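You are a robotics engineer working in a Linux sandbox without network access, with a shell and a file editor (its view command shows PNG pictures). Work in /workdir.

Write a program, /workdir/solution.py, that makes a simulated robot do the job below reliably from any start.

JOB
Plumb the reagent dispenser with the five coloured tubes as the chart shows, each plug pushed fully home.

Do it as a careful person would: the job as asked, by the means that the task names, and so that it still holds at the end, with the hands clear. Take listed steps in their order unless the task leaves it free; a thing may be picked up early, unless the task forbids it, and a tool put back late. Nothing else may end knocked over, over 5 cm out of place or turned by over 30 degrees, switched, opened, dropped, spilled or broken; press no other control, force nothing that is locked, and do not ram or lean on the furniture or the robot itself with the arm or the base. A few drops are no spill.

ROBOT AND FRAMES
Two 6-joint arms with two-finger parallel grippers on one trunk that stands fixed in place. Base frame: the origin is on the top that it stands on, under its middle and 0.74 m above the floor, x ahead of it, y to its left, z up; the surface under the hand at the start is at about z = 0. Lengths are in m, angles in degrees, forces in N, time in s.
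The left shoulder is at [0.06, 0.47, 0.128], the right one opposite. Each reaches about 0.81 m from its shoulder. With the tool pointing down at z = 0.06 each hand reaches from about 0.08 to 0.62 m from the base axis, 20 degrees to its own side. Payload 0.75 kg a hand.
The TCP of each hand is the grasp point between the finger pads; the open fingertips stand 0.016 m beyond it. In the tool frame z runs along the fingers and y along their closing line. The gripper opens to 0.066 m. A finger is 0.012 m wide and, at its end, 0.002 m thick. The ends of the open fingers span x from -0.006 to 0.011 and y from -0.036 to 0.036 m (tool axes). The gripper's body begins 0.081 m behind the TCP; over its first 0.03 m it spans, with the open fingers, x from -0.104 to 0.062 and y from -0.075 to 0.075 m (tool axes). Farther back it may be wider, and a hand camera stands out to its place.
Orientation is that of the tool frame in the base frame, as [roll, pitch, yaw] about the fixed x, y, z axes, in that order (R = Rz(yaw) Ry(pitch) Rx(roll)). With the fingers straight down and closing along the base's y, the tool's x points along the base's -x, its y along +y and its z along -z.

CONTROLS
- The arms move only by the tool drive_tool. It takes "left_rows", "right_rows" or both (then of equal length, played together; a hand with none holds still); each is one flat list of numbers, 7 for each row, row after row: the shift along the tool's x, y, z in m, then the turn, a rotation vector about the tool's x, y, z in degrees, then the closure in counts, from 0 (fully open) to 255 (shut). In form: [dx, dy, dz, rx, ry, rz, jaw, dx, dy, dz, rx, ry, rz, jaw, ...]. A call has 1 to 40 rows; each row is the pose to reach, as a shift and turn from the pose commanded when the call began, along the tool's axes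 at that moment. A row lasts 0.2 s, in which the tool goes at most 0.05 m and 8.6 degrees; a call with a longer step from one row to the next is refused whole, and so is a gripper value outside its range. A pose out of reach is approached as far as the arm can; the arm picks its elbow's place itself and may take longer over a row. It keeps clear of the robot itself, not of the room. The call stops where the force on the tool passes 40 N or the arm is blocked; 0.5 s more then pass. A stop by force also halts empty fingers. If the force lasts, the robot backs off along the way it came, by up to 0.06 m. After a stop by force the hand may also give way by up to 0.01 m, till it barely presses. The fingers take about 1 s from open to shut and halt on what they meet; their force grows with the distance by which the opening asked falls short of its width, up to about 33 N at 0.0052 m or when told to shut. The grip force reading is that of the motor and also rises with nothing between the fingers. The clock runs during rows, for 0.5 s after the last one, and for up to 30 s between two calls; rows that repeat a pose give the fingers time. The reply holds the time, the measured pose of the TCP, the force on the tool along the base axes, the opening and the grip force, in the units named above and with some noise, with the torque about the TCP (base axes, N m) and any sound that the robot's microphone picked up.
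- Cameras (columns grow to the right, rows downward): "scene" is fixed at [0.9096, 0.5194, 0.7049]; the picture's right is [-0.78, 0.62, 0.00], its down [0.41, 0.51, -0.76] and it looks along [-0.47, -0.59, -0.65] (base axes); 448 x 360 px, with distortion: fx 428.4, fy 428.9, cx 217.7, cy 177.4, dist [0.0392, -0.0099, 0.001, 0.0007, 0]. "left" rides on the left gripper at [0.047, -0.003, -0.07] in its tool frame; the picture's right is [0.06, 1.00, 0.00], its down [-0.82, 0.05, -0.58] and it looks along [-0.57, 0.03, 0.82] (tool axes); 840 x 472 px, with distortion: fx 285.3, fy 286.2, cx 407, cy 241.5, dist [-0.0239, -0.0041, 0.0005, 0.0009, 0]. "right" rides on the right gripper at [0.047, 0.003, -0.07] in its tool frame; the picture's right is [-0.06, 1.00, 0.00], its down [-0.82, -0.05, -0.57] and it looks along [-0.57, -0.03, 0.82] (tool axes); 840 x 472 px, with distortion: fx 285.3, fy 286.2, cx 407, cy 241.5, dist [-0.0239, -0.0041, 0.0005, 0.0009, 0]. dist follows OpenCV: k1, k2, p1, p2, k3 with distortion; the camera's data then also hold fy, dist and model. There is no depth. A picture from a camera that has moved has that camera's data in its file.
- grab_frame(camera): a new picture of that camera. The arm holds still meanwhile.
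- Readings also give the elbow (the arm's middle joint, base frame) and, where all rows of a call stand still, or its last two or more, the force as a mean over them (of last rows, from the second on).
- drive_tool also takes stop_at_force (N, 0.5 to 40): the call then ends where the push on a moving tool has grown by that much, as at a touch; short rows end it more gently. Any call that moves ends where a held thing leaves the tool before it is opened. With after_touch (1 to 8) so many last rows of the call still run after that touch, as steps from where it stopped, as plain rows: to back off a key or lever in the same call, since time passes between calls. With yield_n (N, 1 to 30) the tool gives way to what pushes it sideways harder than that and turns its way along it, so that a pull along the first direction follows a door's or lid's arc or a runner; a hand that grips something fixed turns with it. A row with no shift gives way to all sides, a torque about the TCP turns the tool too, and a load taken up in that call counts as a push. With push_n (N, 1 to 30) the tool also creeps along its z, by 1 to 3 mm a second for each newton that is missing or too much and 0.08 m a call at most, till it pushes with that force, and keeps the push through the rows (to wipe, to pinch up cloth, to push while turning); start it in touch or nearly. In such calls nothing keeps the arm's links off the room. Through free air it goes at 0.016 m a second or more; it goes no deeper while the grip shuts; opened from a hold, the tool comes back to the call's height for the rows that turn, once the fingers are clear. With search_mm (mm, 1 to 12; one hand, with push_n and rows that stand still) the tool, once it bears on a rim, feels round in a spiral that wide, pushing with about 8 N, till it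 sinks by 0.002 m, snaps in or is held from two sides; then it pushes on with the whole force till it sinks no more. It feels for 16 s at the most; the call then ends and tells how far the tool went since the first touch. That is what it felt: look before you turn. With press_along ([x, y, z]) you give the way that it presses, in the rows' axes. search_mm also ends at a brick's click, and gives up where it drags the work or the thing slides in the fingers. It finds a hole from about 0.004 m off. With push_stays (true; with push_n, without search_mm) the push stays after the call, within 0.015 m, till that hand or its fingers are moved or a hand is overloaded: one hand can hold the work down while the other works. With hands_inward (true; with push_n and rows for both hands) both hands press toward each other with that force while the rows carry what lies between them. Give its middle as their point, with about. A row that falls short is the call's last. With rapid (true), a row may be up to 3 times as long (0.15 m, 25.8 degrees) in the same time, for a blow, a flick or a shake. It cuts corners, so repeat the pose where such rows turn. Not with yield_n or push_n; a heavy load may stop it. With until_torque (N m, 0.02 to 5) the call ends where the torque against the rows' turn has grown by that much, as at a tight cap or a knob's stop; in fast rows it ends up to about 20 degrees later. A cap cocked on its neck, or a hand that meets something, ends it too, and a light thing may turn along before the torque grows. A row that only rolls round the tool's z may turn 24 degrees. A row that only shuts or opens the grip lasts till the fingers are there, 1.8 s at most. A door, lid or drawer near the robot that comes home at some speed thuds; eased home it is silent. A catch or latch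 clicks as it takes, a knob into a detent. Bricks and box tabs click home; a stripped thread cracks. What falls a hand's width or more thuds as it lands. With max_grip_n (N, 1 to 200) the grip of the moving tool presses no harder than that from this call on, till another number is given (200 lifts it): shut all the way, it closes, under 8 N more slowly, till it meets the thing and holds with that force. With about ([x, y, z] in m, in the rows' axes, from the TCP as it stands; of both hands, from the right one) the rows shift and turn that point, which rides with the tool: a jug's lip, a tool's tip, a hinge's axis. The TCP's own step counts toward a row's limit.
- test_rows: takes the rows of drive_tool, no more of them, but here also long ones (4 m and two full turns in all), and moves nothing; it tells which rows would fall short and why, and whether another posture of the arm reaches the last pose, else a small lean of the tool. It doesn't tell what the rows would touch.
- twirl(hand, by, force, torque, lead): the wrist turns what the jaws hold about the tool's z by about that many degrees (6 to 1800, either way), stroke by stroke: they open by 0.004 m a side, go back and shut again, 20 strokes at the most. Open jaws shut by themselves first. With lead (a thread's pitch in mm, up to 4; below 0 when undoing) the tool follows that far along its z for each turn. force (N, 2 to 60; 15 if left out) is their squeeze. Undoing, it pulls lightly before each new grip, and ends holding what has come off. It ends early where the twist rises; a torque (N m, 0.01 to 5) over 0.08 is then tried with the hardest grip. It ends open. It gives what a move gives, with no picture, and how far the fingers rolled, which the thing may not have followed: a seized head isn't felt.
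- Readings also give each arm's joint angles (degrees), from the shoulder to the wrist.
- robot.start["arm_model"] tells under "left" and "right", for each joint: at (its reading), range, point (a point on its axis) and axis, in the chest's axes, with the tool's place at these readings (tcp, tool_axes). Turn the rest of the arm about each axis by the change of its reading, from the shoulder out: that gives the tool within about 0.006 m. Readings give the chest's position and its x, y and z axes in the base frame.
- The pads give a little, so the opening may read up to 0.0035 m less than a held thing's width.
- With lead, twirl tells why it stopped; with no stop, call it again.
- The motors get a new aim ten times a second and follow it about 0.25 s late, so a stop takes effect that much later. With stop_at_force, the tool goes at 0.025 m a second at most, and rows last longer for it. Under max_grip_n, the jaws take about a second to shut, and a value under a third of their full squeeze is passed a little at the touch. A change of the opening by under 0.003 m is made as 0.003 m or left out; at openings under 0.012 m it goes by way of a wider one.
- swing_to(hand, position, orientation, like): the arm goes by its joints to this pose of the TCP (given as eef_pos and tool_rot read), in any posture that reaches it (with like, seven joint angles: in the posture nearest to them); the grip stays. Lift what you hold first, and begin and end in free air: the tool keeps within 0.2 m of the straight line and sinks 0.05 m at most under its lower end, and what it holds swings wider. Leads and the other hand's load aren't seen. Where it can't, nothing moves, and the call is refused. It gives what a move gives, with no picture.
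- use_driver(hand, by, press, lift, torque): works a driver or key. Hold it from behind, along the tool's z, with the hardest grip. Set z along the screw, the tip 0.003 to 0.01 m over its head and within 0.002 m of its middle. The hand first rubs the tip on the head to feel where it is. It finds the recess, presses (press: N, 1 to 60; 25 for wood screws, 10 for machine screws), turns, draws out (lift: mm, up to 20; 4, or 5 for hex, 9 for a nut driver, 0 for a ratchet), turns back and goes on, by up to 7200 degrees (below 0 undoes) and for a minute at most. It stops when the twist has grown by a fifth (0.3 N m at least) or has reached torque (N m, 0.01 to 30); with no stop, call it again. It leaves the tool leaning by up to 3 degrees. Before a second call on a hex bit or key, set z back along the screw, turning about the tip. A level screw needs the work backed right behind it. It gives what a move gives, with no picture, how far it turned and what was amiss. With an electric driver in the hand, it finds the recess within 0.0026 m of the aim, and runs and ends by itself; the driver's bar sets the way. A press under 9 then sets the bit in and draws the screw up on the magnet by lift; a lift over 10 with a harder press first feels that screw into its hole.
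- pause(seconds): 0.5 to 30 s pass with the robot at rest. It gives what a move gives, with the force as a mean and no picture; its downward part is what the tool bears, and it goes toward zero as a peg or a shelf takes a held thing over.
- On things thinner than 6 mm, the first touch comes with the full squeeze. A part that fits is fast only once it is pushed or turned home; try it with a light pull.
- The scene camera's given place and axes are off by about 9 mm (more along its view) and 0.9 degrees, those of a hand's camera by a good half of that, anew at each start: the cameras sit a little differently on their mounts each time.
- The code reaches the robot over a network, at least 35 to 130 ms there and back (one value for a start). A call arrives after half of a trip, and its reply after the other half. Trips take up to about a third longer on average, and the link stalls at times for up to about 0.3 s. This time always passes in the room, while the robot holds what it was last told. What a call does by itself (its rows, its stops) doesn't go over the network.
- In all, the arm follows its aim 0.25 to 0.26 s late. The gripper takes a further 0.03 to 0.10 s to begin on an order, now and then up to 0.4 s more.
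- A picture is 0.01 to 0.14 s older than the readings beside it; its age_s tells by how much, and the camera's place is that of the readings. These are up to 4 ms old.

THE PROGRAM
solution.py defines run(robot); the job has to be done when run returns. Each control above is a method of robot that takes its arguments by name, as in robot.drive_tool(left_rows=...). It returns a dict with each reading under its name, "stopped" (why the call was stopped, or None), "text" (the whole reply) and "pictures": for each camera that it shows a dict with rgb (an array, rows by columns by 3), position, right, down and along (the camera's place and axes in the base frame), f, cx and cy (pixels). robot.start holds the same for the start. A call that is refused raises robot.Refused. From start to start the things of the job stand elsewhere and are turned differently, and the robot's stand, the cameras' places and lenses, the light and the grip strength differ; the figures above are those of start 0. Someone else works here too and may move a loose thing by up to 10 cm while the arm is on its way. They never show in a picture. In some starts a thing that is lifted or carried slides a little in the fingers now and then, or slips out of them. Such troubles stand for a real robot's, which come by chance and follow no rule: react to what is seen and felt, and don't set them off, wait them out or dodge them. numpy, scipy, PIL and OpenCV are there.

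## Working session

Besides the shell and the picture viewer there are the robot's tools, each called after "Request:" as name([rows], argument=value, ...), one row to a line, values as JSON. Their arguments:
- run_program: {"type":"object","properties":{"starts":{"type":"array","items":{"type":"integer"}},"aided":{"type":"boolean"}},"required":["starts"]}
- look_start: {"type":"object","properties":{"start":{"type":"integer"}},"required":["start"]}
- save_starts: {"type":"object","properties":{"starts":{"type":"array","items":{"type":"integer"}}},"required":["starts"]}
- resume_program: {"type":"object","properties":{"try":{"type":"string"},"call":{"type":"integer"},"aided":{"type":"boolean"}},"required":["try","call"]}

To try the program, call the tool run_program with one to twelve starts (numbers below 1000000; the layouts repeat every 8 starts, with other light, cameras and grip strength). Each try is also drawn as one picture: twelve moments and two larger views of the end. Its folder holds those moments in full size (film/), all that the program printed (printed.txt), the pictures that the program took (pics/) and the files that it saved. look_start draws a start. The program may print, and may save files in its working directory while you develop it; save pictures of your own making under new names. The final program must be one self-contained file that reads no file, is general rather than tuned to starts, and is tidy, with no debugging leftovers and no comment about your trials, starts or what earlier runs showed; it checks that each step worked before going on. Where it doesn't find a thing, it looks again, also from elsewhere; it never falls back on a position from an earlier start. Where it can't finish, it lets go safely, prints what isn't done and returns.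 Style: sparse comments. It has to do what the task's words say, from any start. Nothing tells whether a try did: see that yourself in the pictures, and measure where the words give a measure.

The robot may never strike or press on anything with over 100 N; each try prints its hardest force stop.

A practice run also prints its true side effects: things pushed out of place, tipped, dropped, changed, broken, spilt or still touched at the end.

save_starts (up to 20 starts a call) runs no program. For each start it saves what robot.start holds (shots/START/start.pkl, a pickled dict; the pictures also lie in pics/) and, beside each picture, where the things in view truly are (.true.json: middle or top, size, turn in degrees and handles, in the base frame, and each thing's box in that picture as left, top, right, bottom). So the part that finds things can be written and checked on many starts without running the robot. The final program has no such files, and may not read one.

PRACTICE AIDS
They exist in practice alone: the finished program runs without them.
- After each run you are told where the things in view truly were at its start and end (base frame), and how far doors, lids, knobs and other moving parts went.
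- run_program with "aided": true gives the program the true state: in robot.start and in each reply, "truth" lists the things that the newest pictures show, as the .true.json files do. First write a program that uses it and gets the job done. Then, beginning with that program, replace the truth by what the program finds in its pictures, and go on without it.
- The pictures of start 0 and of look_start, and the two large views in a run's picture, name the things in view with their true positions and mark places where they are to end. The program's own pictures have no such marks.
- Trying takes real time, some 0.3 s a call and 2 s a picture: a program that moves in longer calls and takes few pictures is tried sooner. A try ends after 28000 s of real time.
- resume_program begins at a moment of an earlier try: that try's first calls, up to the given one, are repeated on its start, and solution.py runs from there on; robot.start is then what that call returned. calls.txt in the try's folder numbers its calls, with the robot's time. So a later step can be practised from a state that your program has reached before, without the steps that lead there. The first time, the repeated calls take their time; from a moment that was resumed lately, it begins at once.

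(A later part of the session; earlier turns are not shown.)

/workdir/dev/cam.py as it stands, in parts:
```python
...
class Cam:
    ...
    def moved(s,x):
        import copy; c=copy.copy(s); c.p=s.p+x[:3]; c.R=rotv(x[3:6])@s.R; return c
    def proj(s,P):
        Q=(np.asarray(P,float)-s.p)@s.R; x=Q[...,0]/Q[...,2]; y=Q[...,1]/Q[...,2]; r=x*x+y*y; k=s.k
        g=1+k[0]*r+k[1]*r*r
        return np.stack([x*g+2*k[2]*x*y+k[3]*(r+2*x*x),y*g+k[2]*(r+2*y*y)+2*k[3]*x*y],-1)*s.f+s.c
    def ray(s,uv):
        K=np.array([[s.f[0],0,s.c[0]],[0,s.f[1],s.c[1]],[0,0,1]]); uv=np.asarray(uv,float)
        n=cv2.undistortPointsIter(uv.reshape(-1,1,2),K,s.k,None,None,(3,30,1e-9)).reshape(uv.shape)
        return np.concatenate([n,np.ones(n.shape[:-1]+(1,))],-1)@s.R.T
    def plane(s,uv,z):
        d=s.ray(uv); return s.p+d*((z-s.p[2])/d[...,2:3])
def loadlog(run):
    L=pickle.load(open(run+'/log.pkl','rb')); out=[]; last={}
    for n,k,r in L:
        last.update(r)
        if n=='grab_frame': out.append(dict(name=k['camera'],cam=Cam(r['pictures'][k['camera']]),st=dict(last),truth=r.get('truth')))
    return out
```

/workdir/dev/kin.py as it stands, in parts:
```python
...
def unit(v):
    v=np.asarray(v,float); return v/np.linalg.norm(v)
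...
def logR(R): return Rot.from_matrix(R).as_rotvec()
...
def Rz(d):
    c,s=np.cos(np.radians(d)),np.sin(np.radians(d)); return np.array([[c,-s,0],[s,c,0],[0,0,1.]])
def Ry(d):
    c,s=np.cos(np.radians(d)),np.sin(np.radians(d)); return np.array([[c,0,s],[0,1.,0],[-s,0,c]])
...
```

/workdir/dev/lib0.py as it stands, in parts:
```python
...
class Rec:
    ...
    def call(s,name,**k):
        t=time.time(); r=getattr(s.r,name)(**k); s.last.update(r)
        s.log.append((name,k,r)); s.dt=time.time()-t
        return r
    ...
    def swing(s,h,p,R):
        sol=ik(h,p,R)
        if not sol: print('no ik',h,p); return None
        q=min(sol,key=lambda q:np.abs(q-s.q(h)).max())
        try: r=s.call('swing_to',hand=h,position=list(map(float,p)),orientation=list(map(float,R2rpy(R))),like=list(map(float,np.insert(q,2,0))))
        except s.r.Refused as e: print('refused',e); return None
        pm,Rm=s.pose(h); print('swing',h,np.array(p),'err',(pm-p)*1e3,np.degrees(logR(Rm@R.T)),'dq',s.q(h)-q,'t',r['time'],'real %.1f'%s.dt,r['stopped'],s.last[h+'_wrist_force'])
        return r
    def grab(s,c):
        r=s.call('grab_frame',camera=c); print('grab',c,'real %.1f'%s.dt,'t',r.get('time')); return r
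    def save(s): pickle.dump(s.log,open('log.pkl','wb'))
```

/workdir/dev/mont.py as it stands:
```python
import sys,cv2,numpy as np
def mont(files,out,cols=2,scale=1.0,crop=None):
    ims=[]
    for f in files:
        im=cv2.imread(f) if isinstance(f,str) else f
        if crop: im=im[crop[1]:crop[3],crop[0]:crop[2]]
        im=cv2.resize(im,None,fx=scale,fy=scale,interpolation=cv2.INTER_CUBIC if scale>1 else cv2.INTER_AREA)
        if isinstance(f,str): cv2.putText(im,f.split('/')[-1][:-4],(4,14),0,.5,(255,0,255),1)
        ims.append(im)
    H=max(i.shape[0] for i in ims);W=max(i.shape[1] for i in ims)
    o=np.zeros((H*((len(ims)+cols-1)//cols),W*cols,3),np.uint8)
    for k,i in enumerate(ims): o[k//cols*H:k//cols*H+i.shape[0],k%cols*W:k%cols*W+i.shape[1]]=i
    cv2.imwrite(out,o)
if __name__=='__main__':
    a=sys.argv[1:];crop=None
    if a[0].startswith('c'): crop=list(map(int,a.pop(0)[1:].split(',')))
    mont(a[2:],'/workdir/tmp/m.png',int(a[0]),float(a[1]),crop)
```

View /workdir/tmp/m.png

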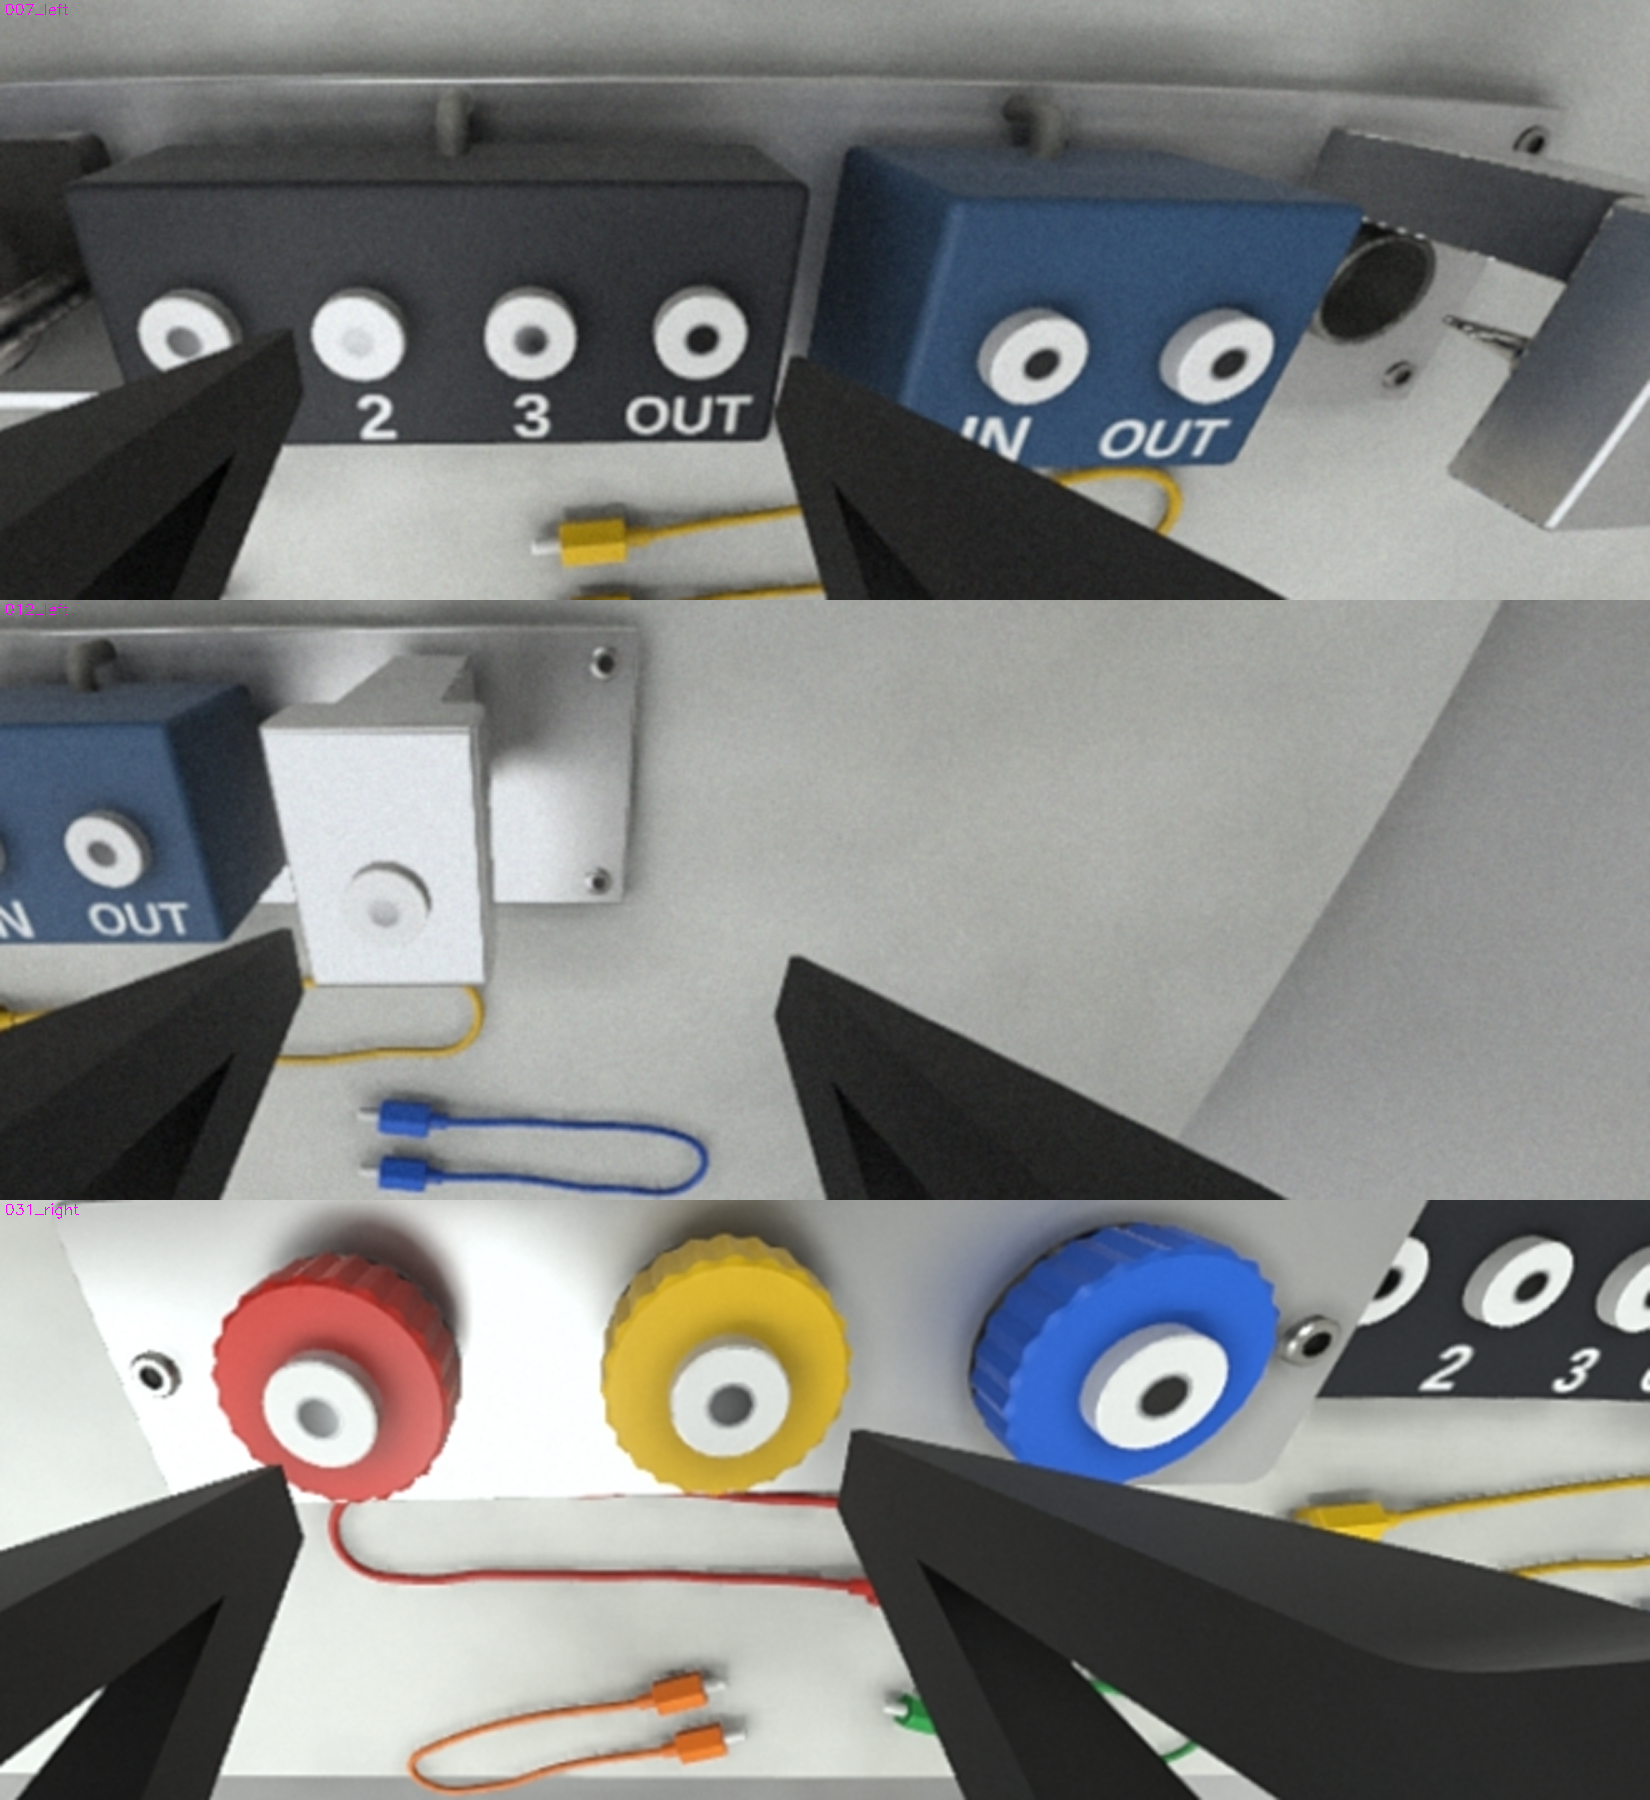

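```bash
cd /workdir/dev && cat > ba0.py <<'EOF'
from cam import *
from scipy.optimize import least_squares
V=[v for v in loadlog('../runs/002_start2') if v['name']!='scene']
names='003 005 007 010 012 014 016 019 021 023 027 029 031 033 036 038 040'.split()
D=dict(zip(names,V))
if __name__=='__main__':
  obs={'007':dict(V1=(253.6,216.8),V2=(322.8,216.8),V3=(392,216.4),VO=(460.8,216),PI=(597.2,226),PO=(671.6,226)),
  '010':dict(V1=(25,216),V2=(78,215),V3=(133,214),VO=(192,212),PO=(371,218)),
  '012':dict(V2=(38,178),VO=(84,176),PI=(162,181),PO=(220.5,181),N=(333.6,205)),
  '016':dict(PI=(319,85),VO=(344,170),V3=(351,205),V2=(357,233),V1=(362,255),C=(365,338),B=(371,355),A=(374,366)),
  '031':dict(A=(307,167),B=(472,162),C=(646,158),V3=(793,114))}
  obs['012']=dict(V3=(38,178),VO=(84,176),PI=(162,181),PO=(220.5,181),N=(333.6,205))
  obs['031']['V2']=obs['031'].pop('V3')
  for k in 'A B C V1 V2 V3 VO PI PO N'.split():
    A=np.zeros((3,3));b=np.zeros(3);n=0
    for f,o in obs.items():
        if k in o:
            c=D[f]['cam'];d=unit(c.ray(o[k]));M=np.eye(3)-np.outer(d,d);A+=M;b+=M@c.p;n+=1
    if n>1: print(k,np.linalg.solve(A,b),n)
  for f,o in obs.items():
    print(f,{k:D[f]['cam'].plane(u,{'A':.119,'B':.119,'C':.119,'N':.1}.get(k,.06))[:2] for k,u in o.items()})
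EOF
python3 ba0.py; cd ../runs/002_start2/pics; python3 /workdir/dev/mont.py 2 1 003_right.png 005_left.png 014_left.png 027_right.png 029_right.png 033_right.png
```

```text
A [ 0.3791 -0.2956  0.1233] 2
B [ 0.3785 -0.2231  0.1275] 2
C [ 0.3767 -0.1533  0.1297] 2
V1 [ 0.3857 -0.0641  0.0779] 3
V2 [ 0.3795 -0.0308  0.0767] 4
V3 [0.3864 0.0027 0.0731] 4
VO [0.3846 0.0371 0.0721] 4
PI [0.38   0.1001 0.0835] 3
PO [0.3836 0.1422 0.0777] 3
007 {'V1': array([ 0.3909, -0.0765]), 'V2': array([ 0.3891, -0.0394]), 'V3': array([ 0.387 , -0.0021]), 'VO': array([0.3849, 0.0353]), 'PI': array([0.387 , 0.1147]), 'PO': array([0.3845, 0.1603])}
010 {'V1': array([ 0.3999, -0.0803]), 'V2': array([ 0.3979, -0.0427]), 'V3': array([ 0.3959, -0.0064]), 'VO': array([0.393 , 0.0309]), 'PO': array([0.3922, 0.1398])}
012 {'V3': array([ 0.4007, -0.0074]), 'VO': array([0.3981, 0.0306]), 'PI': array([0.3996, 0.0876]), 'PO': array([0.3976, 0.13  ]), 'N': array([0.3919, 0.2183])}
016 {'PI': array([0.3636, 0.0825]), 'VO': array([0.3712, 0.0188]), 'V3': array([ 0.3728, -0.02  ]), 'V2': array([ 0.3748, -0.0596]), 'V1': array([ 0.377 , -0.0985]), 'C': array([ 0.3818, -0.1978]), 'B': array([ 0.3858, -0.275 ]), 'A': array([ 0.3878, -0.3416])}
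031 {'A': array([ 0.3672, -0.293 ]), 'B': array([ 0.369 , -0.2203]), 'C': array([ 0.3707, -0.1448]), 'V2': array([ 0.371 , -0.0125])}
```

View /workdir/tmp/m.png

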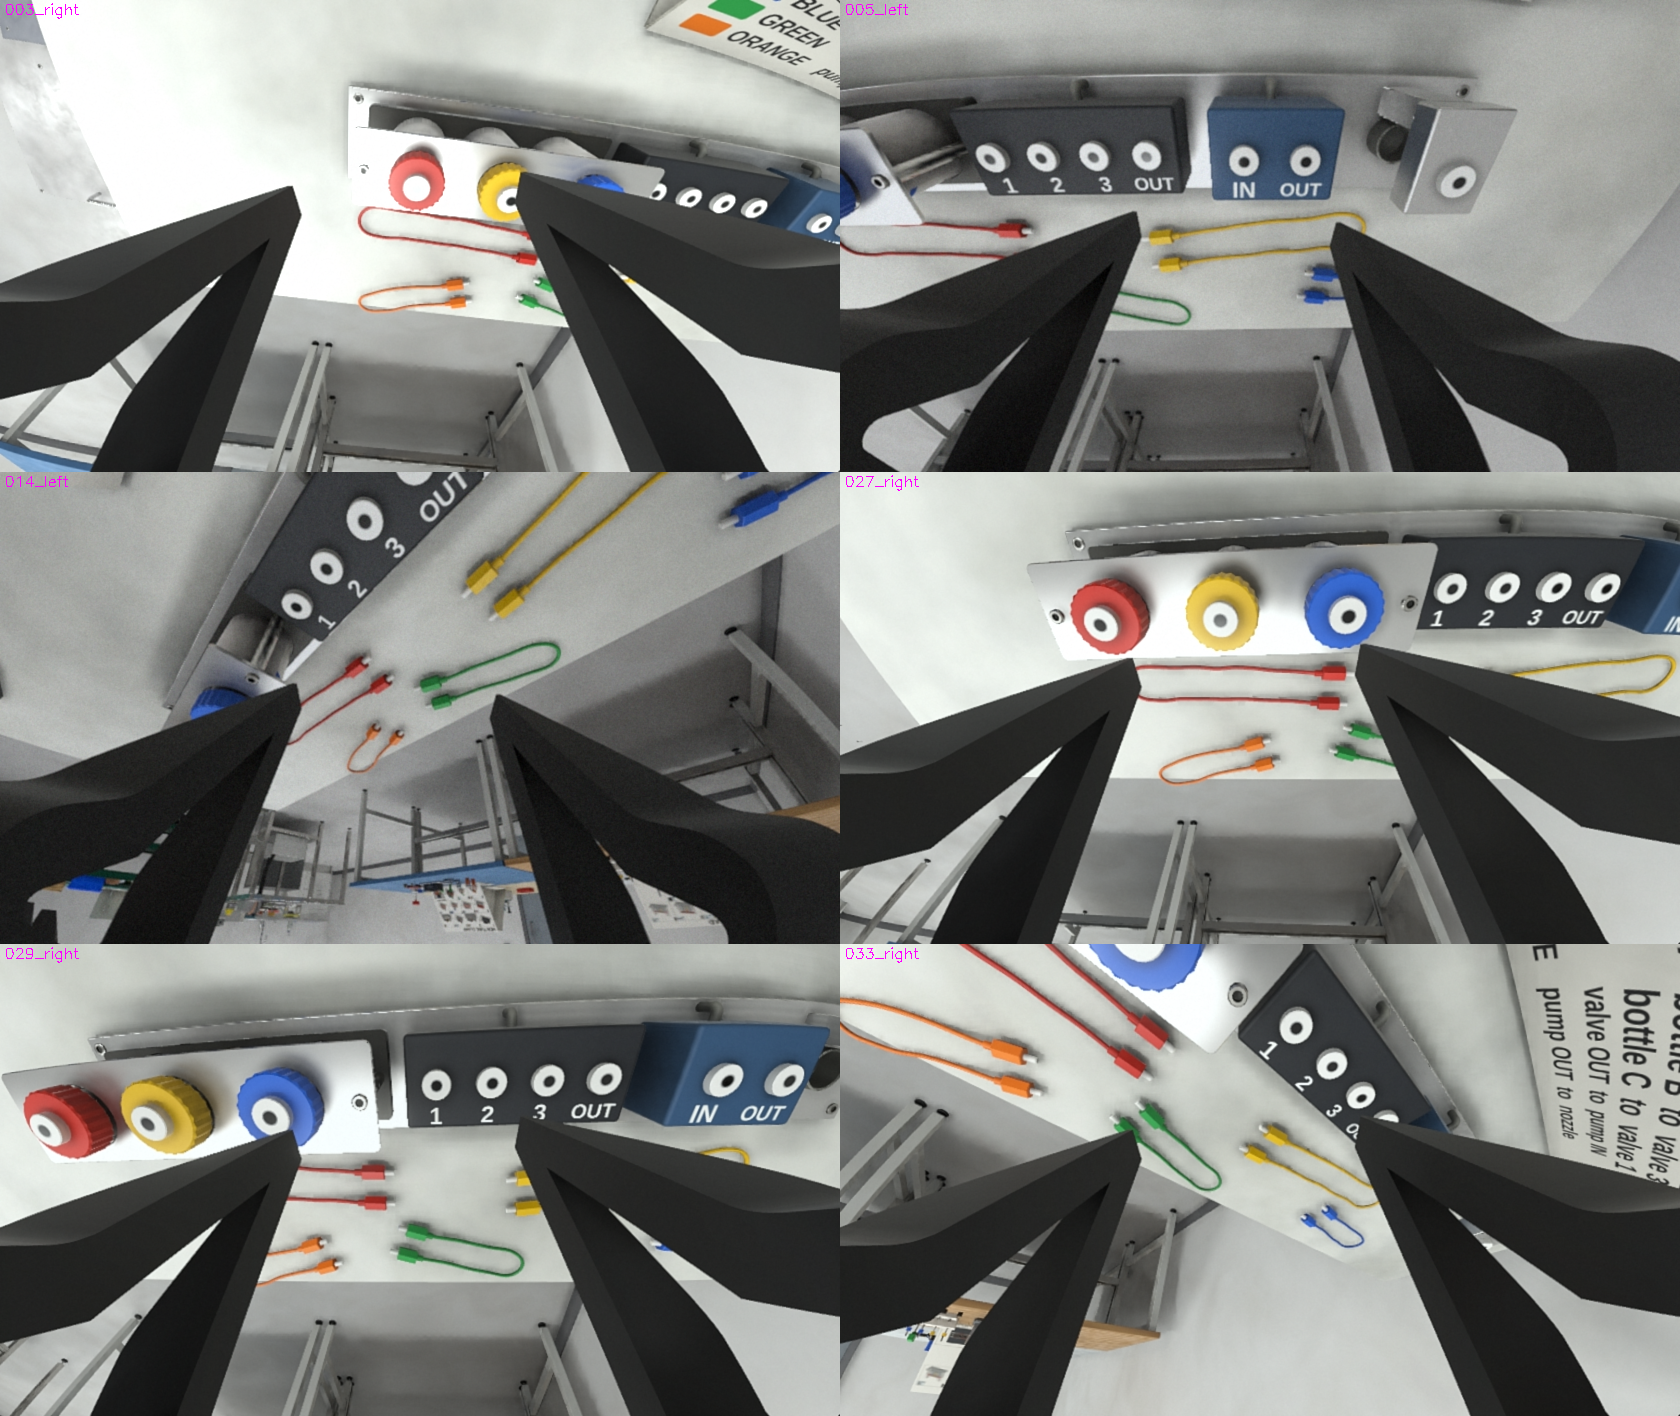

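```bash
cd /workdir/dev && cat > ba1.py <<'EOF'
from ba0 import *
from scipy import ndimage as ni
def holes(rgb):
    g=cv2.GaussianBlur(rgb.astype(np.float32).min(2),(0,0),.7); out=[]
    for t in (90,120,150,180):
        n,lab,st,ce=cv2.connectedComponentsWithStats((g<t).astype(np.uint8))
        for i in range(1,n):
            x,y,w,h,a=st[i]
            if 8<a<500 and a>.55*w*h and max(w,h)<2.5*min(w,h) and x>4 and y>4 and x+w<835:
                m=(lab==i).astype(np.uint8); ring=(cv2.dilate(m,np.ones((9,9)))-cv2.dilate(m,np.ones((5,5))))>0
                if np.percentile(g[ring],10)>max(t+10,170) and all(np.hypot(*(ce[i]-o))>4 for o in out):
                    W=np.median(g[ring]); w_=np.clip(W-g,0,None)*cv2.dilate(m,np.ones((5,5))); out.append(np.array(ni.center_of_mass(w_))[::-1])
    return np.array(out)
HUE=dict(red=0,orange=11,yellow=23,green=68,blue=110)
def plugs(rgb,col,rad):
    hsv=cv2.cvtColor(rgb,cv2.COLOR_RGB2HSV).astype(int); dh=(hsv[...,0]-HUE[col]+90)%180-90
    m=((abs(dh)<(5 if col in('red','orange','yellow') else 12))&(hsv[...,1]>110)&(hsv[...,2]>40)).astype(np.uint8)
    m=cv2.morphologyEx(m,cv2.MORPH_OPEN,cv2.getStructuringElement(cv2.MORPH_ELLIPSE,(rad,rad)))
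    n,lab,st,ce=cv2.connectedComponentsWithStats(m); return ce[1:],st[1:]
names_p='A B C V1 V2 V3 VO PI PO N'.split()
P0=np.array([[.375,y,z] for y,z in zip([-.297,-.227,-.157,-.07,-.036,-.002,.032,.095,.135,.215],[.12]*3+[.068]*4+[.075]*2+[.1])])
T={}
for v in V:
    for t in v['truth']:
        if 'plug' in t['name']: T[tuple(t['centre'])]=t['name'].split()[0]
use='003 005 007 010 012 014 016 027 029 031 033'.split()
def match(cams,P,tol,tolp):
    obs=[]
    for f in use:
        c=cams[f]; H=HO[f]; u=c.proj(P)
        for j in range(10):
            d=np.linalg.norm(H-u[j],axis=1)
            if d.min()<tol and np.argmin(np.linalg.norm(u-H[d.argmin()],axis=1))==j: obs.append((f,j,H[d.argmin()]))
        for X,col in T.items():
            X=np.array(X); z=(X-c.p)@c.R[:,2]; u=c.proj(X)
            if z<.05 or not(15<u[0]<825 and 12<u[1]<460): continue
            ce,st=plugs(c.rgb,col,int(.008*285/z)|1)
            if len(ce)==0: continue
            d=np.linalg.norm(ce-u,axis=1); i=d.argmin()
            if d[i]<tolp: obs.append((f,X,ce[i]))
    return obs
HO={f:holes(D[f]['cam'].rgb) for f in use}
cams={}
for f in use:
    c=D[f]['cam']; best=None
    for a in np.arange(-5,5.1,.5):
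      for b in np.arange(-5,5.1,.5):
        for e in (-3,0,3):
          cc=c.moved(np.r_[0,0,0,c.R@np.radians([a,b,e])]); u=cc.proj(P0)
          s=np.minimum(np.linalg.norm(u[:,None]-HO[f][None],axis=2).min(1),20).sum()
          if best is None or s<best[0]: best=(s,cc)
    cams[f]=best[1]
P=P0.copy()
for tol,tolp in ((18,10),(10,8),(5,5),(3,3)):
    obs=match(cams,P,tol,tolp)
    def res(x):
        C={f:cams[f].moved(x[30+6*i:36+6*i]) for i,f in enumerate(use)}; Q=x[:30].reshape(10,3); r=[]
        for f,j,u in obs:
            if isinstance(j,int): r+=list((C[f].proj(Q[j])-u)/.3)
            else: r+=list((C[f].proj(j)-u)/1.2)
        for f in use: r+=list((C[f].p-D[f]['cam'].p)/.015)+list(logR(C[f].R@D[f]['cam'].R.T)/.08)
        r+=list((Q[2,:2]-[.375,-.157])/.0005)+list((Q[:3,2]-Q[2,2])/.0003)+list((Q[3:7,2]-Q[3,2])/.0003)
        return np.array(r)
    s=least_squares(res,np.r_[P.ravel(),np.zeros(6*len(use))],loss='soft_l1',x_scale=.001)
    P=s.x[:30].reshape(10,3); cams={f:cams[f].moved(s.x[30+6*i:36+6*i]) for i,f in enumerate(use)}
    print(len(obs),s.cost)
print(P)
for f in use:
    print(f,D[f]['name'],(cams[f].p-D[f]['cam'].p)*1e3,np.degrees(logR(cams[f].R@D[f]['cam'].R.T)),sum(o[0]==f and isinstance(o[1],int) for o in obs),sum(o[0]==f and not isinstance(o[1],int) for o in obs))
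pickle.dump((cams,P),open('ba1.pkl','wb'))
EOF
time python3 ba1.py
```

```text
96 87.81865271797776
119 65.06527142768206
117 56.30111893812882
116 53.83961287473091
[[ 0.3768 -0.289   0.1134]
 [ 0.3765 -0.2226  0.1138]
 [ 0.3765 -0.1565  0.1136]
 [ 0.3776 -0.073   0.0559]
 [ 0.3774 -0.0378  0.056 ]
 [ 0.3773 -0.0025  0.0561]
 [ 0.3771  0.0329  0.056 ]
 [ 0.377   0.0983  0.0678]
 [ 0.3769  0.138   0.0678]
 [ 0.3767  0.2181  0.1025]]
003 right [ 10.6616   3.7842 -17.9973] [-1.6759 -1.083   0.6137] 3 5
005 left [ -7.8724  -1.3129 -11.0951] [ 0.902  -0.2999 -2.8059] 7 5
007 left [ -8.5311   2.8697 -11.8498] [ 0.0192 -0.9568 -3.1316] 4 4
010 left [ -9.032   -0.5504 -10.3417] [ 0.2319 -0.5743 -2.6533] 5 3
012 left [-9.9291 -0.0743 -9.6304] [ 0.1875 -0.5419 -2.6457] 5 6
014 left [ -1.6513   3.3059 -15.6841] [ 1.5476 -1.6922 -2.6977] 3 9
016 left [  6.6143   0.7772 -11.8737] [ 0.6605 -1.292  -3.0277] 3 5
027 right [  8.3254   0.4822 -19.1801] [-1.3646 -1.656   0.626 ] 7 6
029 right [  7.0208  -1.7699 -18.2385] [-1.1825 -1.8509  0.4132] 9 7
031 right [ 10.5844   2.012  -18.838 ] [-1.3464 -1.6086  0.9017] 4 4
033 right [  9.3353   5.7005 -16.1719] [-1.0085 -1.8929  0.8531] 3 9
real	0m14.503s
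user	0m21.133s
sys	0m0.252s
```

```bash
cd /workdir/dev && cat > t1.py <<'EOF'
from ba0 import *
cams,P=pickle.load(open('ba1.pkl','rb'))
c=cams['007']
for n,u,z in [('vtbl',(208,154.8),.051),('vtbr',(503.2,154.8),.051),('vtfr',(488,255.2),.051),('vbbl',(241.2,138.8),.005),('vbbr',(482.8,138.8),.005),('ptbl',(560.8,160.8),.063),('ptbr',(724.8,162.4),.063),('ptfr',(673.2,264.8),.063),('pbbl',(519.2,139.2),.005),('screw',(792.8,137.2),.006),('screwf',(739.2,229.6),.006),('corner',(806,123.2),.005),('plateback',(400,111),.005)]:
    print(n,c.plane(u,z))
c=cams['012']; f=lambda x,y:(x/2.5+180,(y-600)/2.5+80)
for n,u,z in [('ntbl',f(262,730),.097),('ntbr',f(470,732),.097),('ntfl',f(316,982),.097),('ntfr',f(484,982),.097),('post',f(398,657),.005),('post',f(470,657),.005),('pl',f(638,630),.005),('pl',f(622,900),.005),('screw',f(603,662),.006),('screw',f(597,882),.006)]:
    print(n,c.plane(u,z))
c=cams['031']
for z in (.09,.095):
  for n,u in [('rack',(202,82)),('rack',(757,60)),('rackfl',(250,200)),('scr',(241,150)),('scr',(704,137))]: print(n,c.plane(u,z))
c=cams['027']
for z in (.09,.095):
  for n,u in [('rack',(188,93)),('rack',(597,72)),('rackfl',(222,187)),('scr',(216,145)),('scr',(570,132))]: print(n,c.plane(u,z))
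for n,u,z in [('pl',(226,58),.005),('screw',(237,71),.006),('tray',(250,75),.015),('tray',(548,60),.015)]: print(n,c.plane(u,z))
EOF
python3 t1.py; python3 mont.py c200,160,720,400 2 1.7 ../shots/{2,3,9,12}/pics/000_scene.png >/dev/null; python3 mont.py 2 2.2 ../shots/{9,12}/pics/000_scene.png
```

```text
vtbl [ 0.347  -0.0897  0.051 ]
vtbr [0.3472 0.0516 0.051 ]
vtfr [0.4052 0.053  0.051 ]
vbbl [ 0.3486 -0.0961  0.005 ]
vbbr [0.3486 0.0537 0.005 ]
ptbl [0.3467 0.074  0.063 ]
ptbr [0.3461 0.155  0.063 ]
ptfr [0.405  0.1576 0.063 ]
pbbl [0.3486 0.0769 0.005 ]
screw [0.3418 0.2682 0.006 ]
screwf [0.4131 0.2692 0.006 ]
corner [0.3323 0.2744 0.005 ]
plateback [0.333 0.002 0.005]
ntbl [0.339  0.1978 0.097 ]
ntbr [0.3391 0.2384 0.097 ]
ntfl [0.3972 0.1981 0.097 ]
ntfr [0.397  0.2384 0.097 ]
post [0.3395 0.2078 0.005 ]
post [0.3393 0.2295 0.005 ]
pl [0.3312 0.28   0.005 ]
pl [0.42   0.2806 0.005 ]
screw [0.34   0.2699 0.006 ]
screw [0.4125 0.2711 0.006 ]
rack [ 0.3481 -0.3332  0.09  ]
rack [ 0.3467 -0.1111  0.09  ]
rackfl [ 0.4058 -0.3355  0.09  ]
scr [ 0.3779 -0.3286  0.09  ]
scr [ 0.3776 -0.1153  0.09  ]
rack [ 0.3473 -0.3297  0.095 ]
rack [ 0.3459 -0.1162  0.095 ]
rackfl [ 0.4027 -0.3318  0.095 ]
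scr [ 0.376  -0.3252  0.095 ]
scr [ 0.3757 -0.1202  0.095 ]
rack [ 0.3481 -0.3339  0.09  ]
rack [ 0.3473 -0.1094  0.09  ]
rackfl [ 0.4065 -0.338   0.09  ]
scr [ 0.3781 -0.3297  0.09  ]
scr [ 0.3776 -0.1152  0.09  ]
rack [ 0.3475 -0.33    0.095 ]
rack [ 0.3468 -0.1121  0.095 ]
rackfl [ 0.4043 -0.334   0.095 ]
scr [ 0.3767 -0.326   0.095 ]
scr [ 0.3762 -0.1177  0.095 ]
pl [ 0.3342 -0.3555  0.005 ]
screw [ 0.3437 -0.3492  0.006 ]
tray [ 0.3465 -0.3345  0.015 ]
tray [ 0.3463 -0.1081  0.015 ]
```

View /workdir/tmp/m.png

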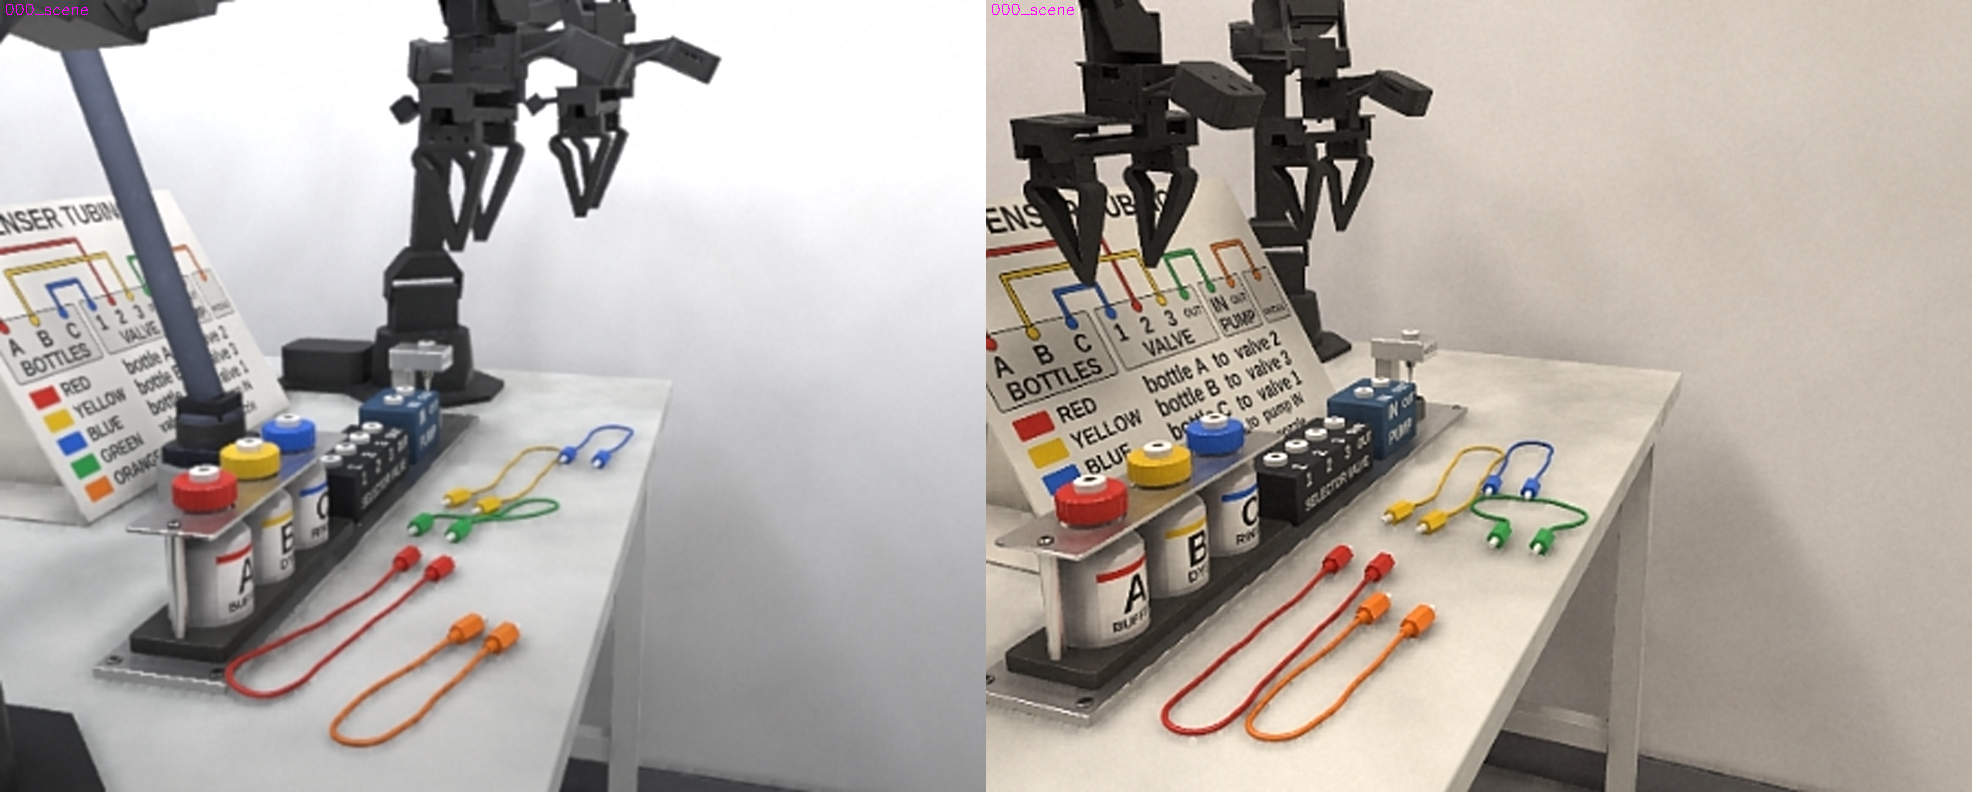

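```bash
cd /workdir && cat > solution.py <<'EOF'
import sys,os; sys.path.insert(0,'/workdir/dev')
from lib0 import *
def run(robot):
    b=Rec(robot)
    b.swing('left',[.38,.10,.33],Rz(-90)@Ry(110))
    for yaw in (0,90,45):
        b.swing('right',[.38,-.12,.17],Rz(yaw)@Ry(180)); b.grab('left')
    b.swing('right',[.38,-.12,.17],Rz(90)@Ry(180))
    for j in (190,255):
        r=b.call('drive_tool',right_rows=[0,0,0,0,0,0,j]); print(r['text'].split('right_eef')[1][:200],list(r['pictures'])); b.grab('left'); b.grab('right')
    b.swing('right',[.38,-.12,.17],Rz(0)@Ry(180)); b.grab('left')
    for j in (64,128,160,0):
        r=b.call('drive_tool',right_rows=[0,0,0,0,0,0,j]); print(j,r['right_width'],r['time']); b.grab('right')
    b.swing('right',[.45,-.3,.2],Rz(20)@Ry(130)); b.grab('left')
    b.grab('scene')
    b.save()
EOF
```

```text
(no output)
```

Request:
run_program(starts=[9])

```text
start 9: the program ran to its end; ended at 20 s after 27 calls; force stops 0; side effects: none; picture: runs/003_start9/film.png
truly, at the start (base frame, m): red tube middle [0.206, -0.223, 0.004]; red plug middle [0.25, -0.11, 0.007], turned -17.0 degrees; red plug middle [0.219, -0.098, 0.007], turned -13.0 degrees; yellow tube middle [0.262, 0.153, 0.003]; yellow plug middle [0.252, 0.033, 0.007], turned -48.0 degrees; yellow plug middle [0.219, 0.048, 0.007], turned -128.0 degrees; blue tube middle [0.327, 0.29, 0.003]; blue plug middle [0.333, 0.202, 0.007], turned -93.0 degrees; blue plug middle [0.298, 0.207, 0.007], turned -144.0 degrees; green tube middle [0.268, 0.033, 0.003]; green plug middle [0.243, -0.032, 0.007], turned -37.0 degrees; green plug middle [0.207, -0.025, 0.007], turned -123.0 degrees; orange tube middle [0.279, -0.289, 0.003]; orange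 plug middle [0.322, -0.211, 0.007], turned -96.0 degrees; orange plug middle [0.296, -0.204, 0.007], turned -120.0 degrees; rinse bottle middle [0.125, -0.107, 0.064], turned 90.0 degrees
truly, at the end (base frame, m): red tube middle [0.206, -0.223, 0.004]; red plug middle [0.25, -0.11, 0.007], turned -17.0 degrees; red plug middle [0.219, -0.098, 0.007], turned -13.0 degrees; yellow tube middle [0.262, 0.153, 0.003]; yellow plug middle [0.252, 0.033, 0.007], turned -48.0 degrees; yellow plug middle [0.219, 0.048, 0.007], turned -128.0 degrees; blue tube middle [0.327, 0.29, 0.003]; blue plug middle [0.333, 0.202, 0.007], turned -93.0 degrees; blue plug middle [0.298, 0.207, 0.007], turned -144.0 degrees; green tube middle [0.268, 0.033, 0.003]; green plug middle [0.243, -0.032, 0.007], turned -37.0 degrees; green plug middle [0.207, -0.025, 0.007], turned -123.0 degrees; orange tube middle [0.279, -0.289, 0.003]; orange plug middle [0.322, -0.211, 0.007], turned -96.0 degrees; orange plug middle [0.296, -0.204, 0.007], turned -120.0 degrees; buffer bottle middle [0.125, -0.243, 0.064], turned 90.0 degrees
swing left [0.38 0.1  0.33] err [  2.   -2.9 -14.2] [ 1.2591  1.412  -0.3498] dq [ 0.2626  1.4167  0.2286 -0.5535  0.1076  0.1643] t 2.5 real 1.2 None [5.5, -4.3, 1.0]
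swing right [ 0.38 -0.12  0.17] err [-0.3 -0.4 -3.2] [-0.3992  0.301  -0.299 ] dq [-0.0638  0.3776  0.049   0.      0.0735  0.2362] t 3.6 real 0.5 None [0.2, 1.2, 1.6]
grab left real 1.6 t None
swing right [ 0.38 -0.12  0.17] err [-0.9 -1.3 -6.8] [-0.7957  0.7049 -0.7049] dq [-0.0638  0.5776  0.449  -0.1     0.0735  0.6362] t 5.6 real 1.1 None [-2.5, -2.6, -0.5]
grab left real 1.1 t None
swing right [ 0.38 -0.12  0.17] err [-0.7 -1.3 -7. ] [-0.7806  0.633   0.5009] dq [-0.0638  0.5776  0.549  -0.1    -0.0265 -0.5638] t 7.0 real 0.9 None [-0.2, 0.4, 1.2]
grab left real 0.8 t None
swing right [ 0.38 -0.12  0.17] err [-0.5 -1.  -7.3] [-0.7963  0.6049 -0.7042] dq [ 0.0362  0.5776  0.549  -0.1    -0.1265  0.6362] t 8.5 real 0.7 None [0.8, -0.1, 1.3]
_pos: [0.3787, -0.1221, 0.1618]
right_tool_rot: [179.0, -1.2, -90.2]
right_wrist_force: [-4.7, -5.5, -1.8]
right_mean force: [-2.18, -2.21, -0.05]
right_moment: [-0.03, -0.04, -0.05]
right_width: 0.01 []
grab left real 0.9 t None
grab right real 1.0 t None
_pos: [0.3784, -0.1214, 0.1617]
right_tool_rot: [179.0, -1.0, -90.2]
right_wrist_force: [-0.6, -1.3, -1.4]
right_mean force: [-2.52, -2.56, -0.11]
right_moment: [-0.1, -0.02, -0.05]
right_width: 0.0
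r []
grab left real 1.0 t None
grab right real 0.9 t None
swing right [ 0.38 -0.12  0.17] err [-0.5 -1.  -8.5] [-0.9021  0.7976  0.3063] dq [ 0.0362  0.7776  0.449   0.     -0.0265 -0.3638] t 13.1 real 1.0 None [-0.4, -1.2, 0.5]
grab left real 0.9 t None
64 0.0493 14.5
grab right real 1.1 t None
128 0.0332 15.6
grab right real 1.0 t None
160 0.0242 16.6
grab right real 1.0 t None
0 0.066 18.1
grab right real 0.9 t None
swing right [ 0.45 -0.3   0.2 ] err [ -0.5   2.2 -10. ] [-0.5828  1.597   0.1   ] dq [ 0.3528  1.2841 -0.1109  0.1781  0.6574 -0.0163] t 20.3 real 1.1 None [4.7, 3.3, 0.6]
grab left real 1.2 t None
grab scene real 0.5 t None
```

```bash
cd /workdir/runs/003_start9/pics; ls *png | tr '\n' ' '; python3 /workdir/dev/mont.py c250,0,600,240 3 1.9 $(ls *left.png | tail -n +2| head -6); cp /workdir/tmp/m.png /workdir/tmp/m1.png;  python3 /workdir/dev/mont.py 2 .8 $(ls *right.png | tail -n +2) $(ls *left.png | tail -1) 
```

```text
000_left.png 000_right.png 000_scene.png 003_left.png 006_left.png 008_left.png 011_left.png 012_right.png 015_left.png 016_right.png 018_left.png 020_right.png 022_right.png 025_right.png 027_right.png 029_left.png 030_scene.png 
```

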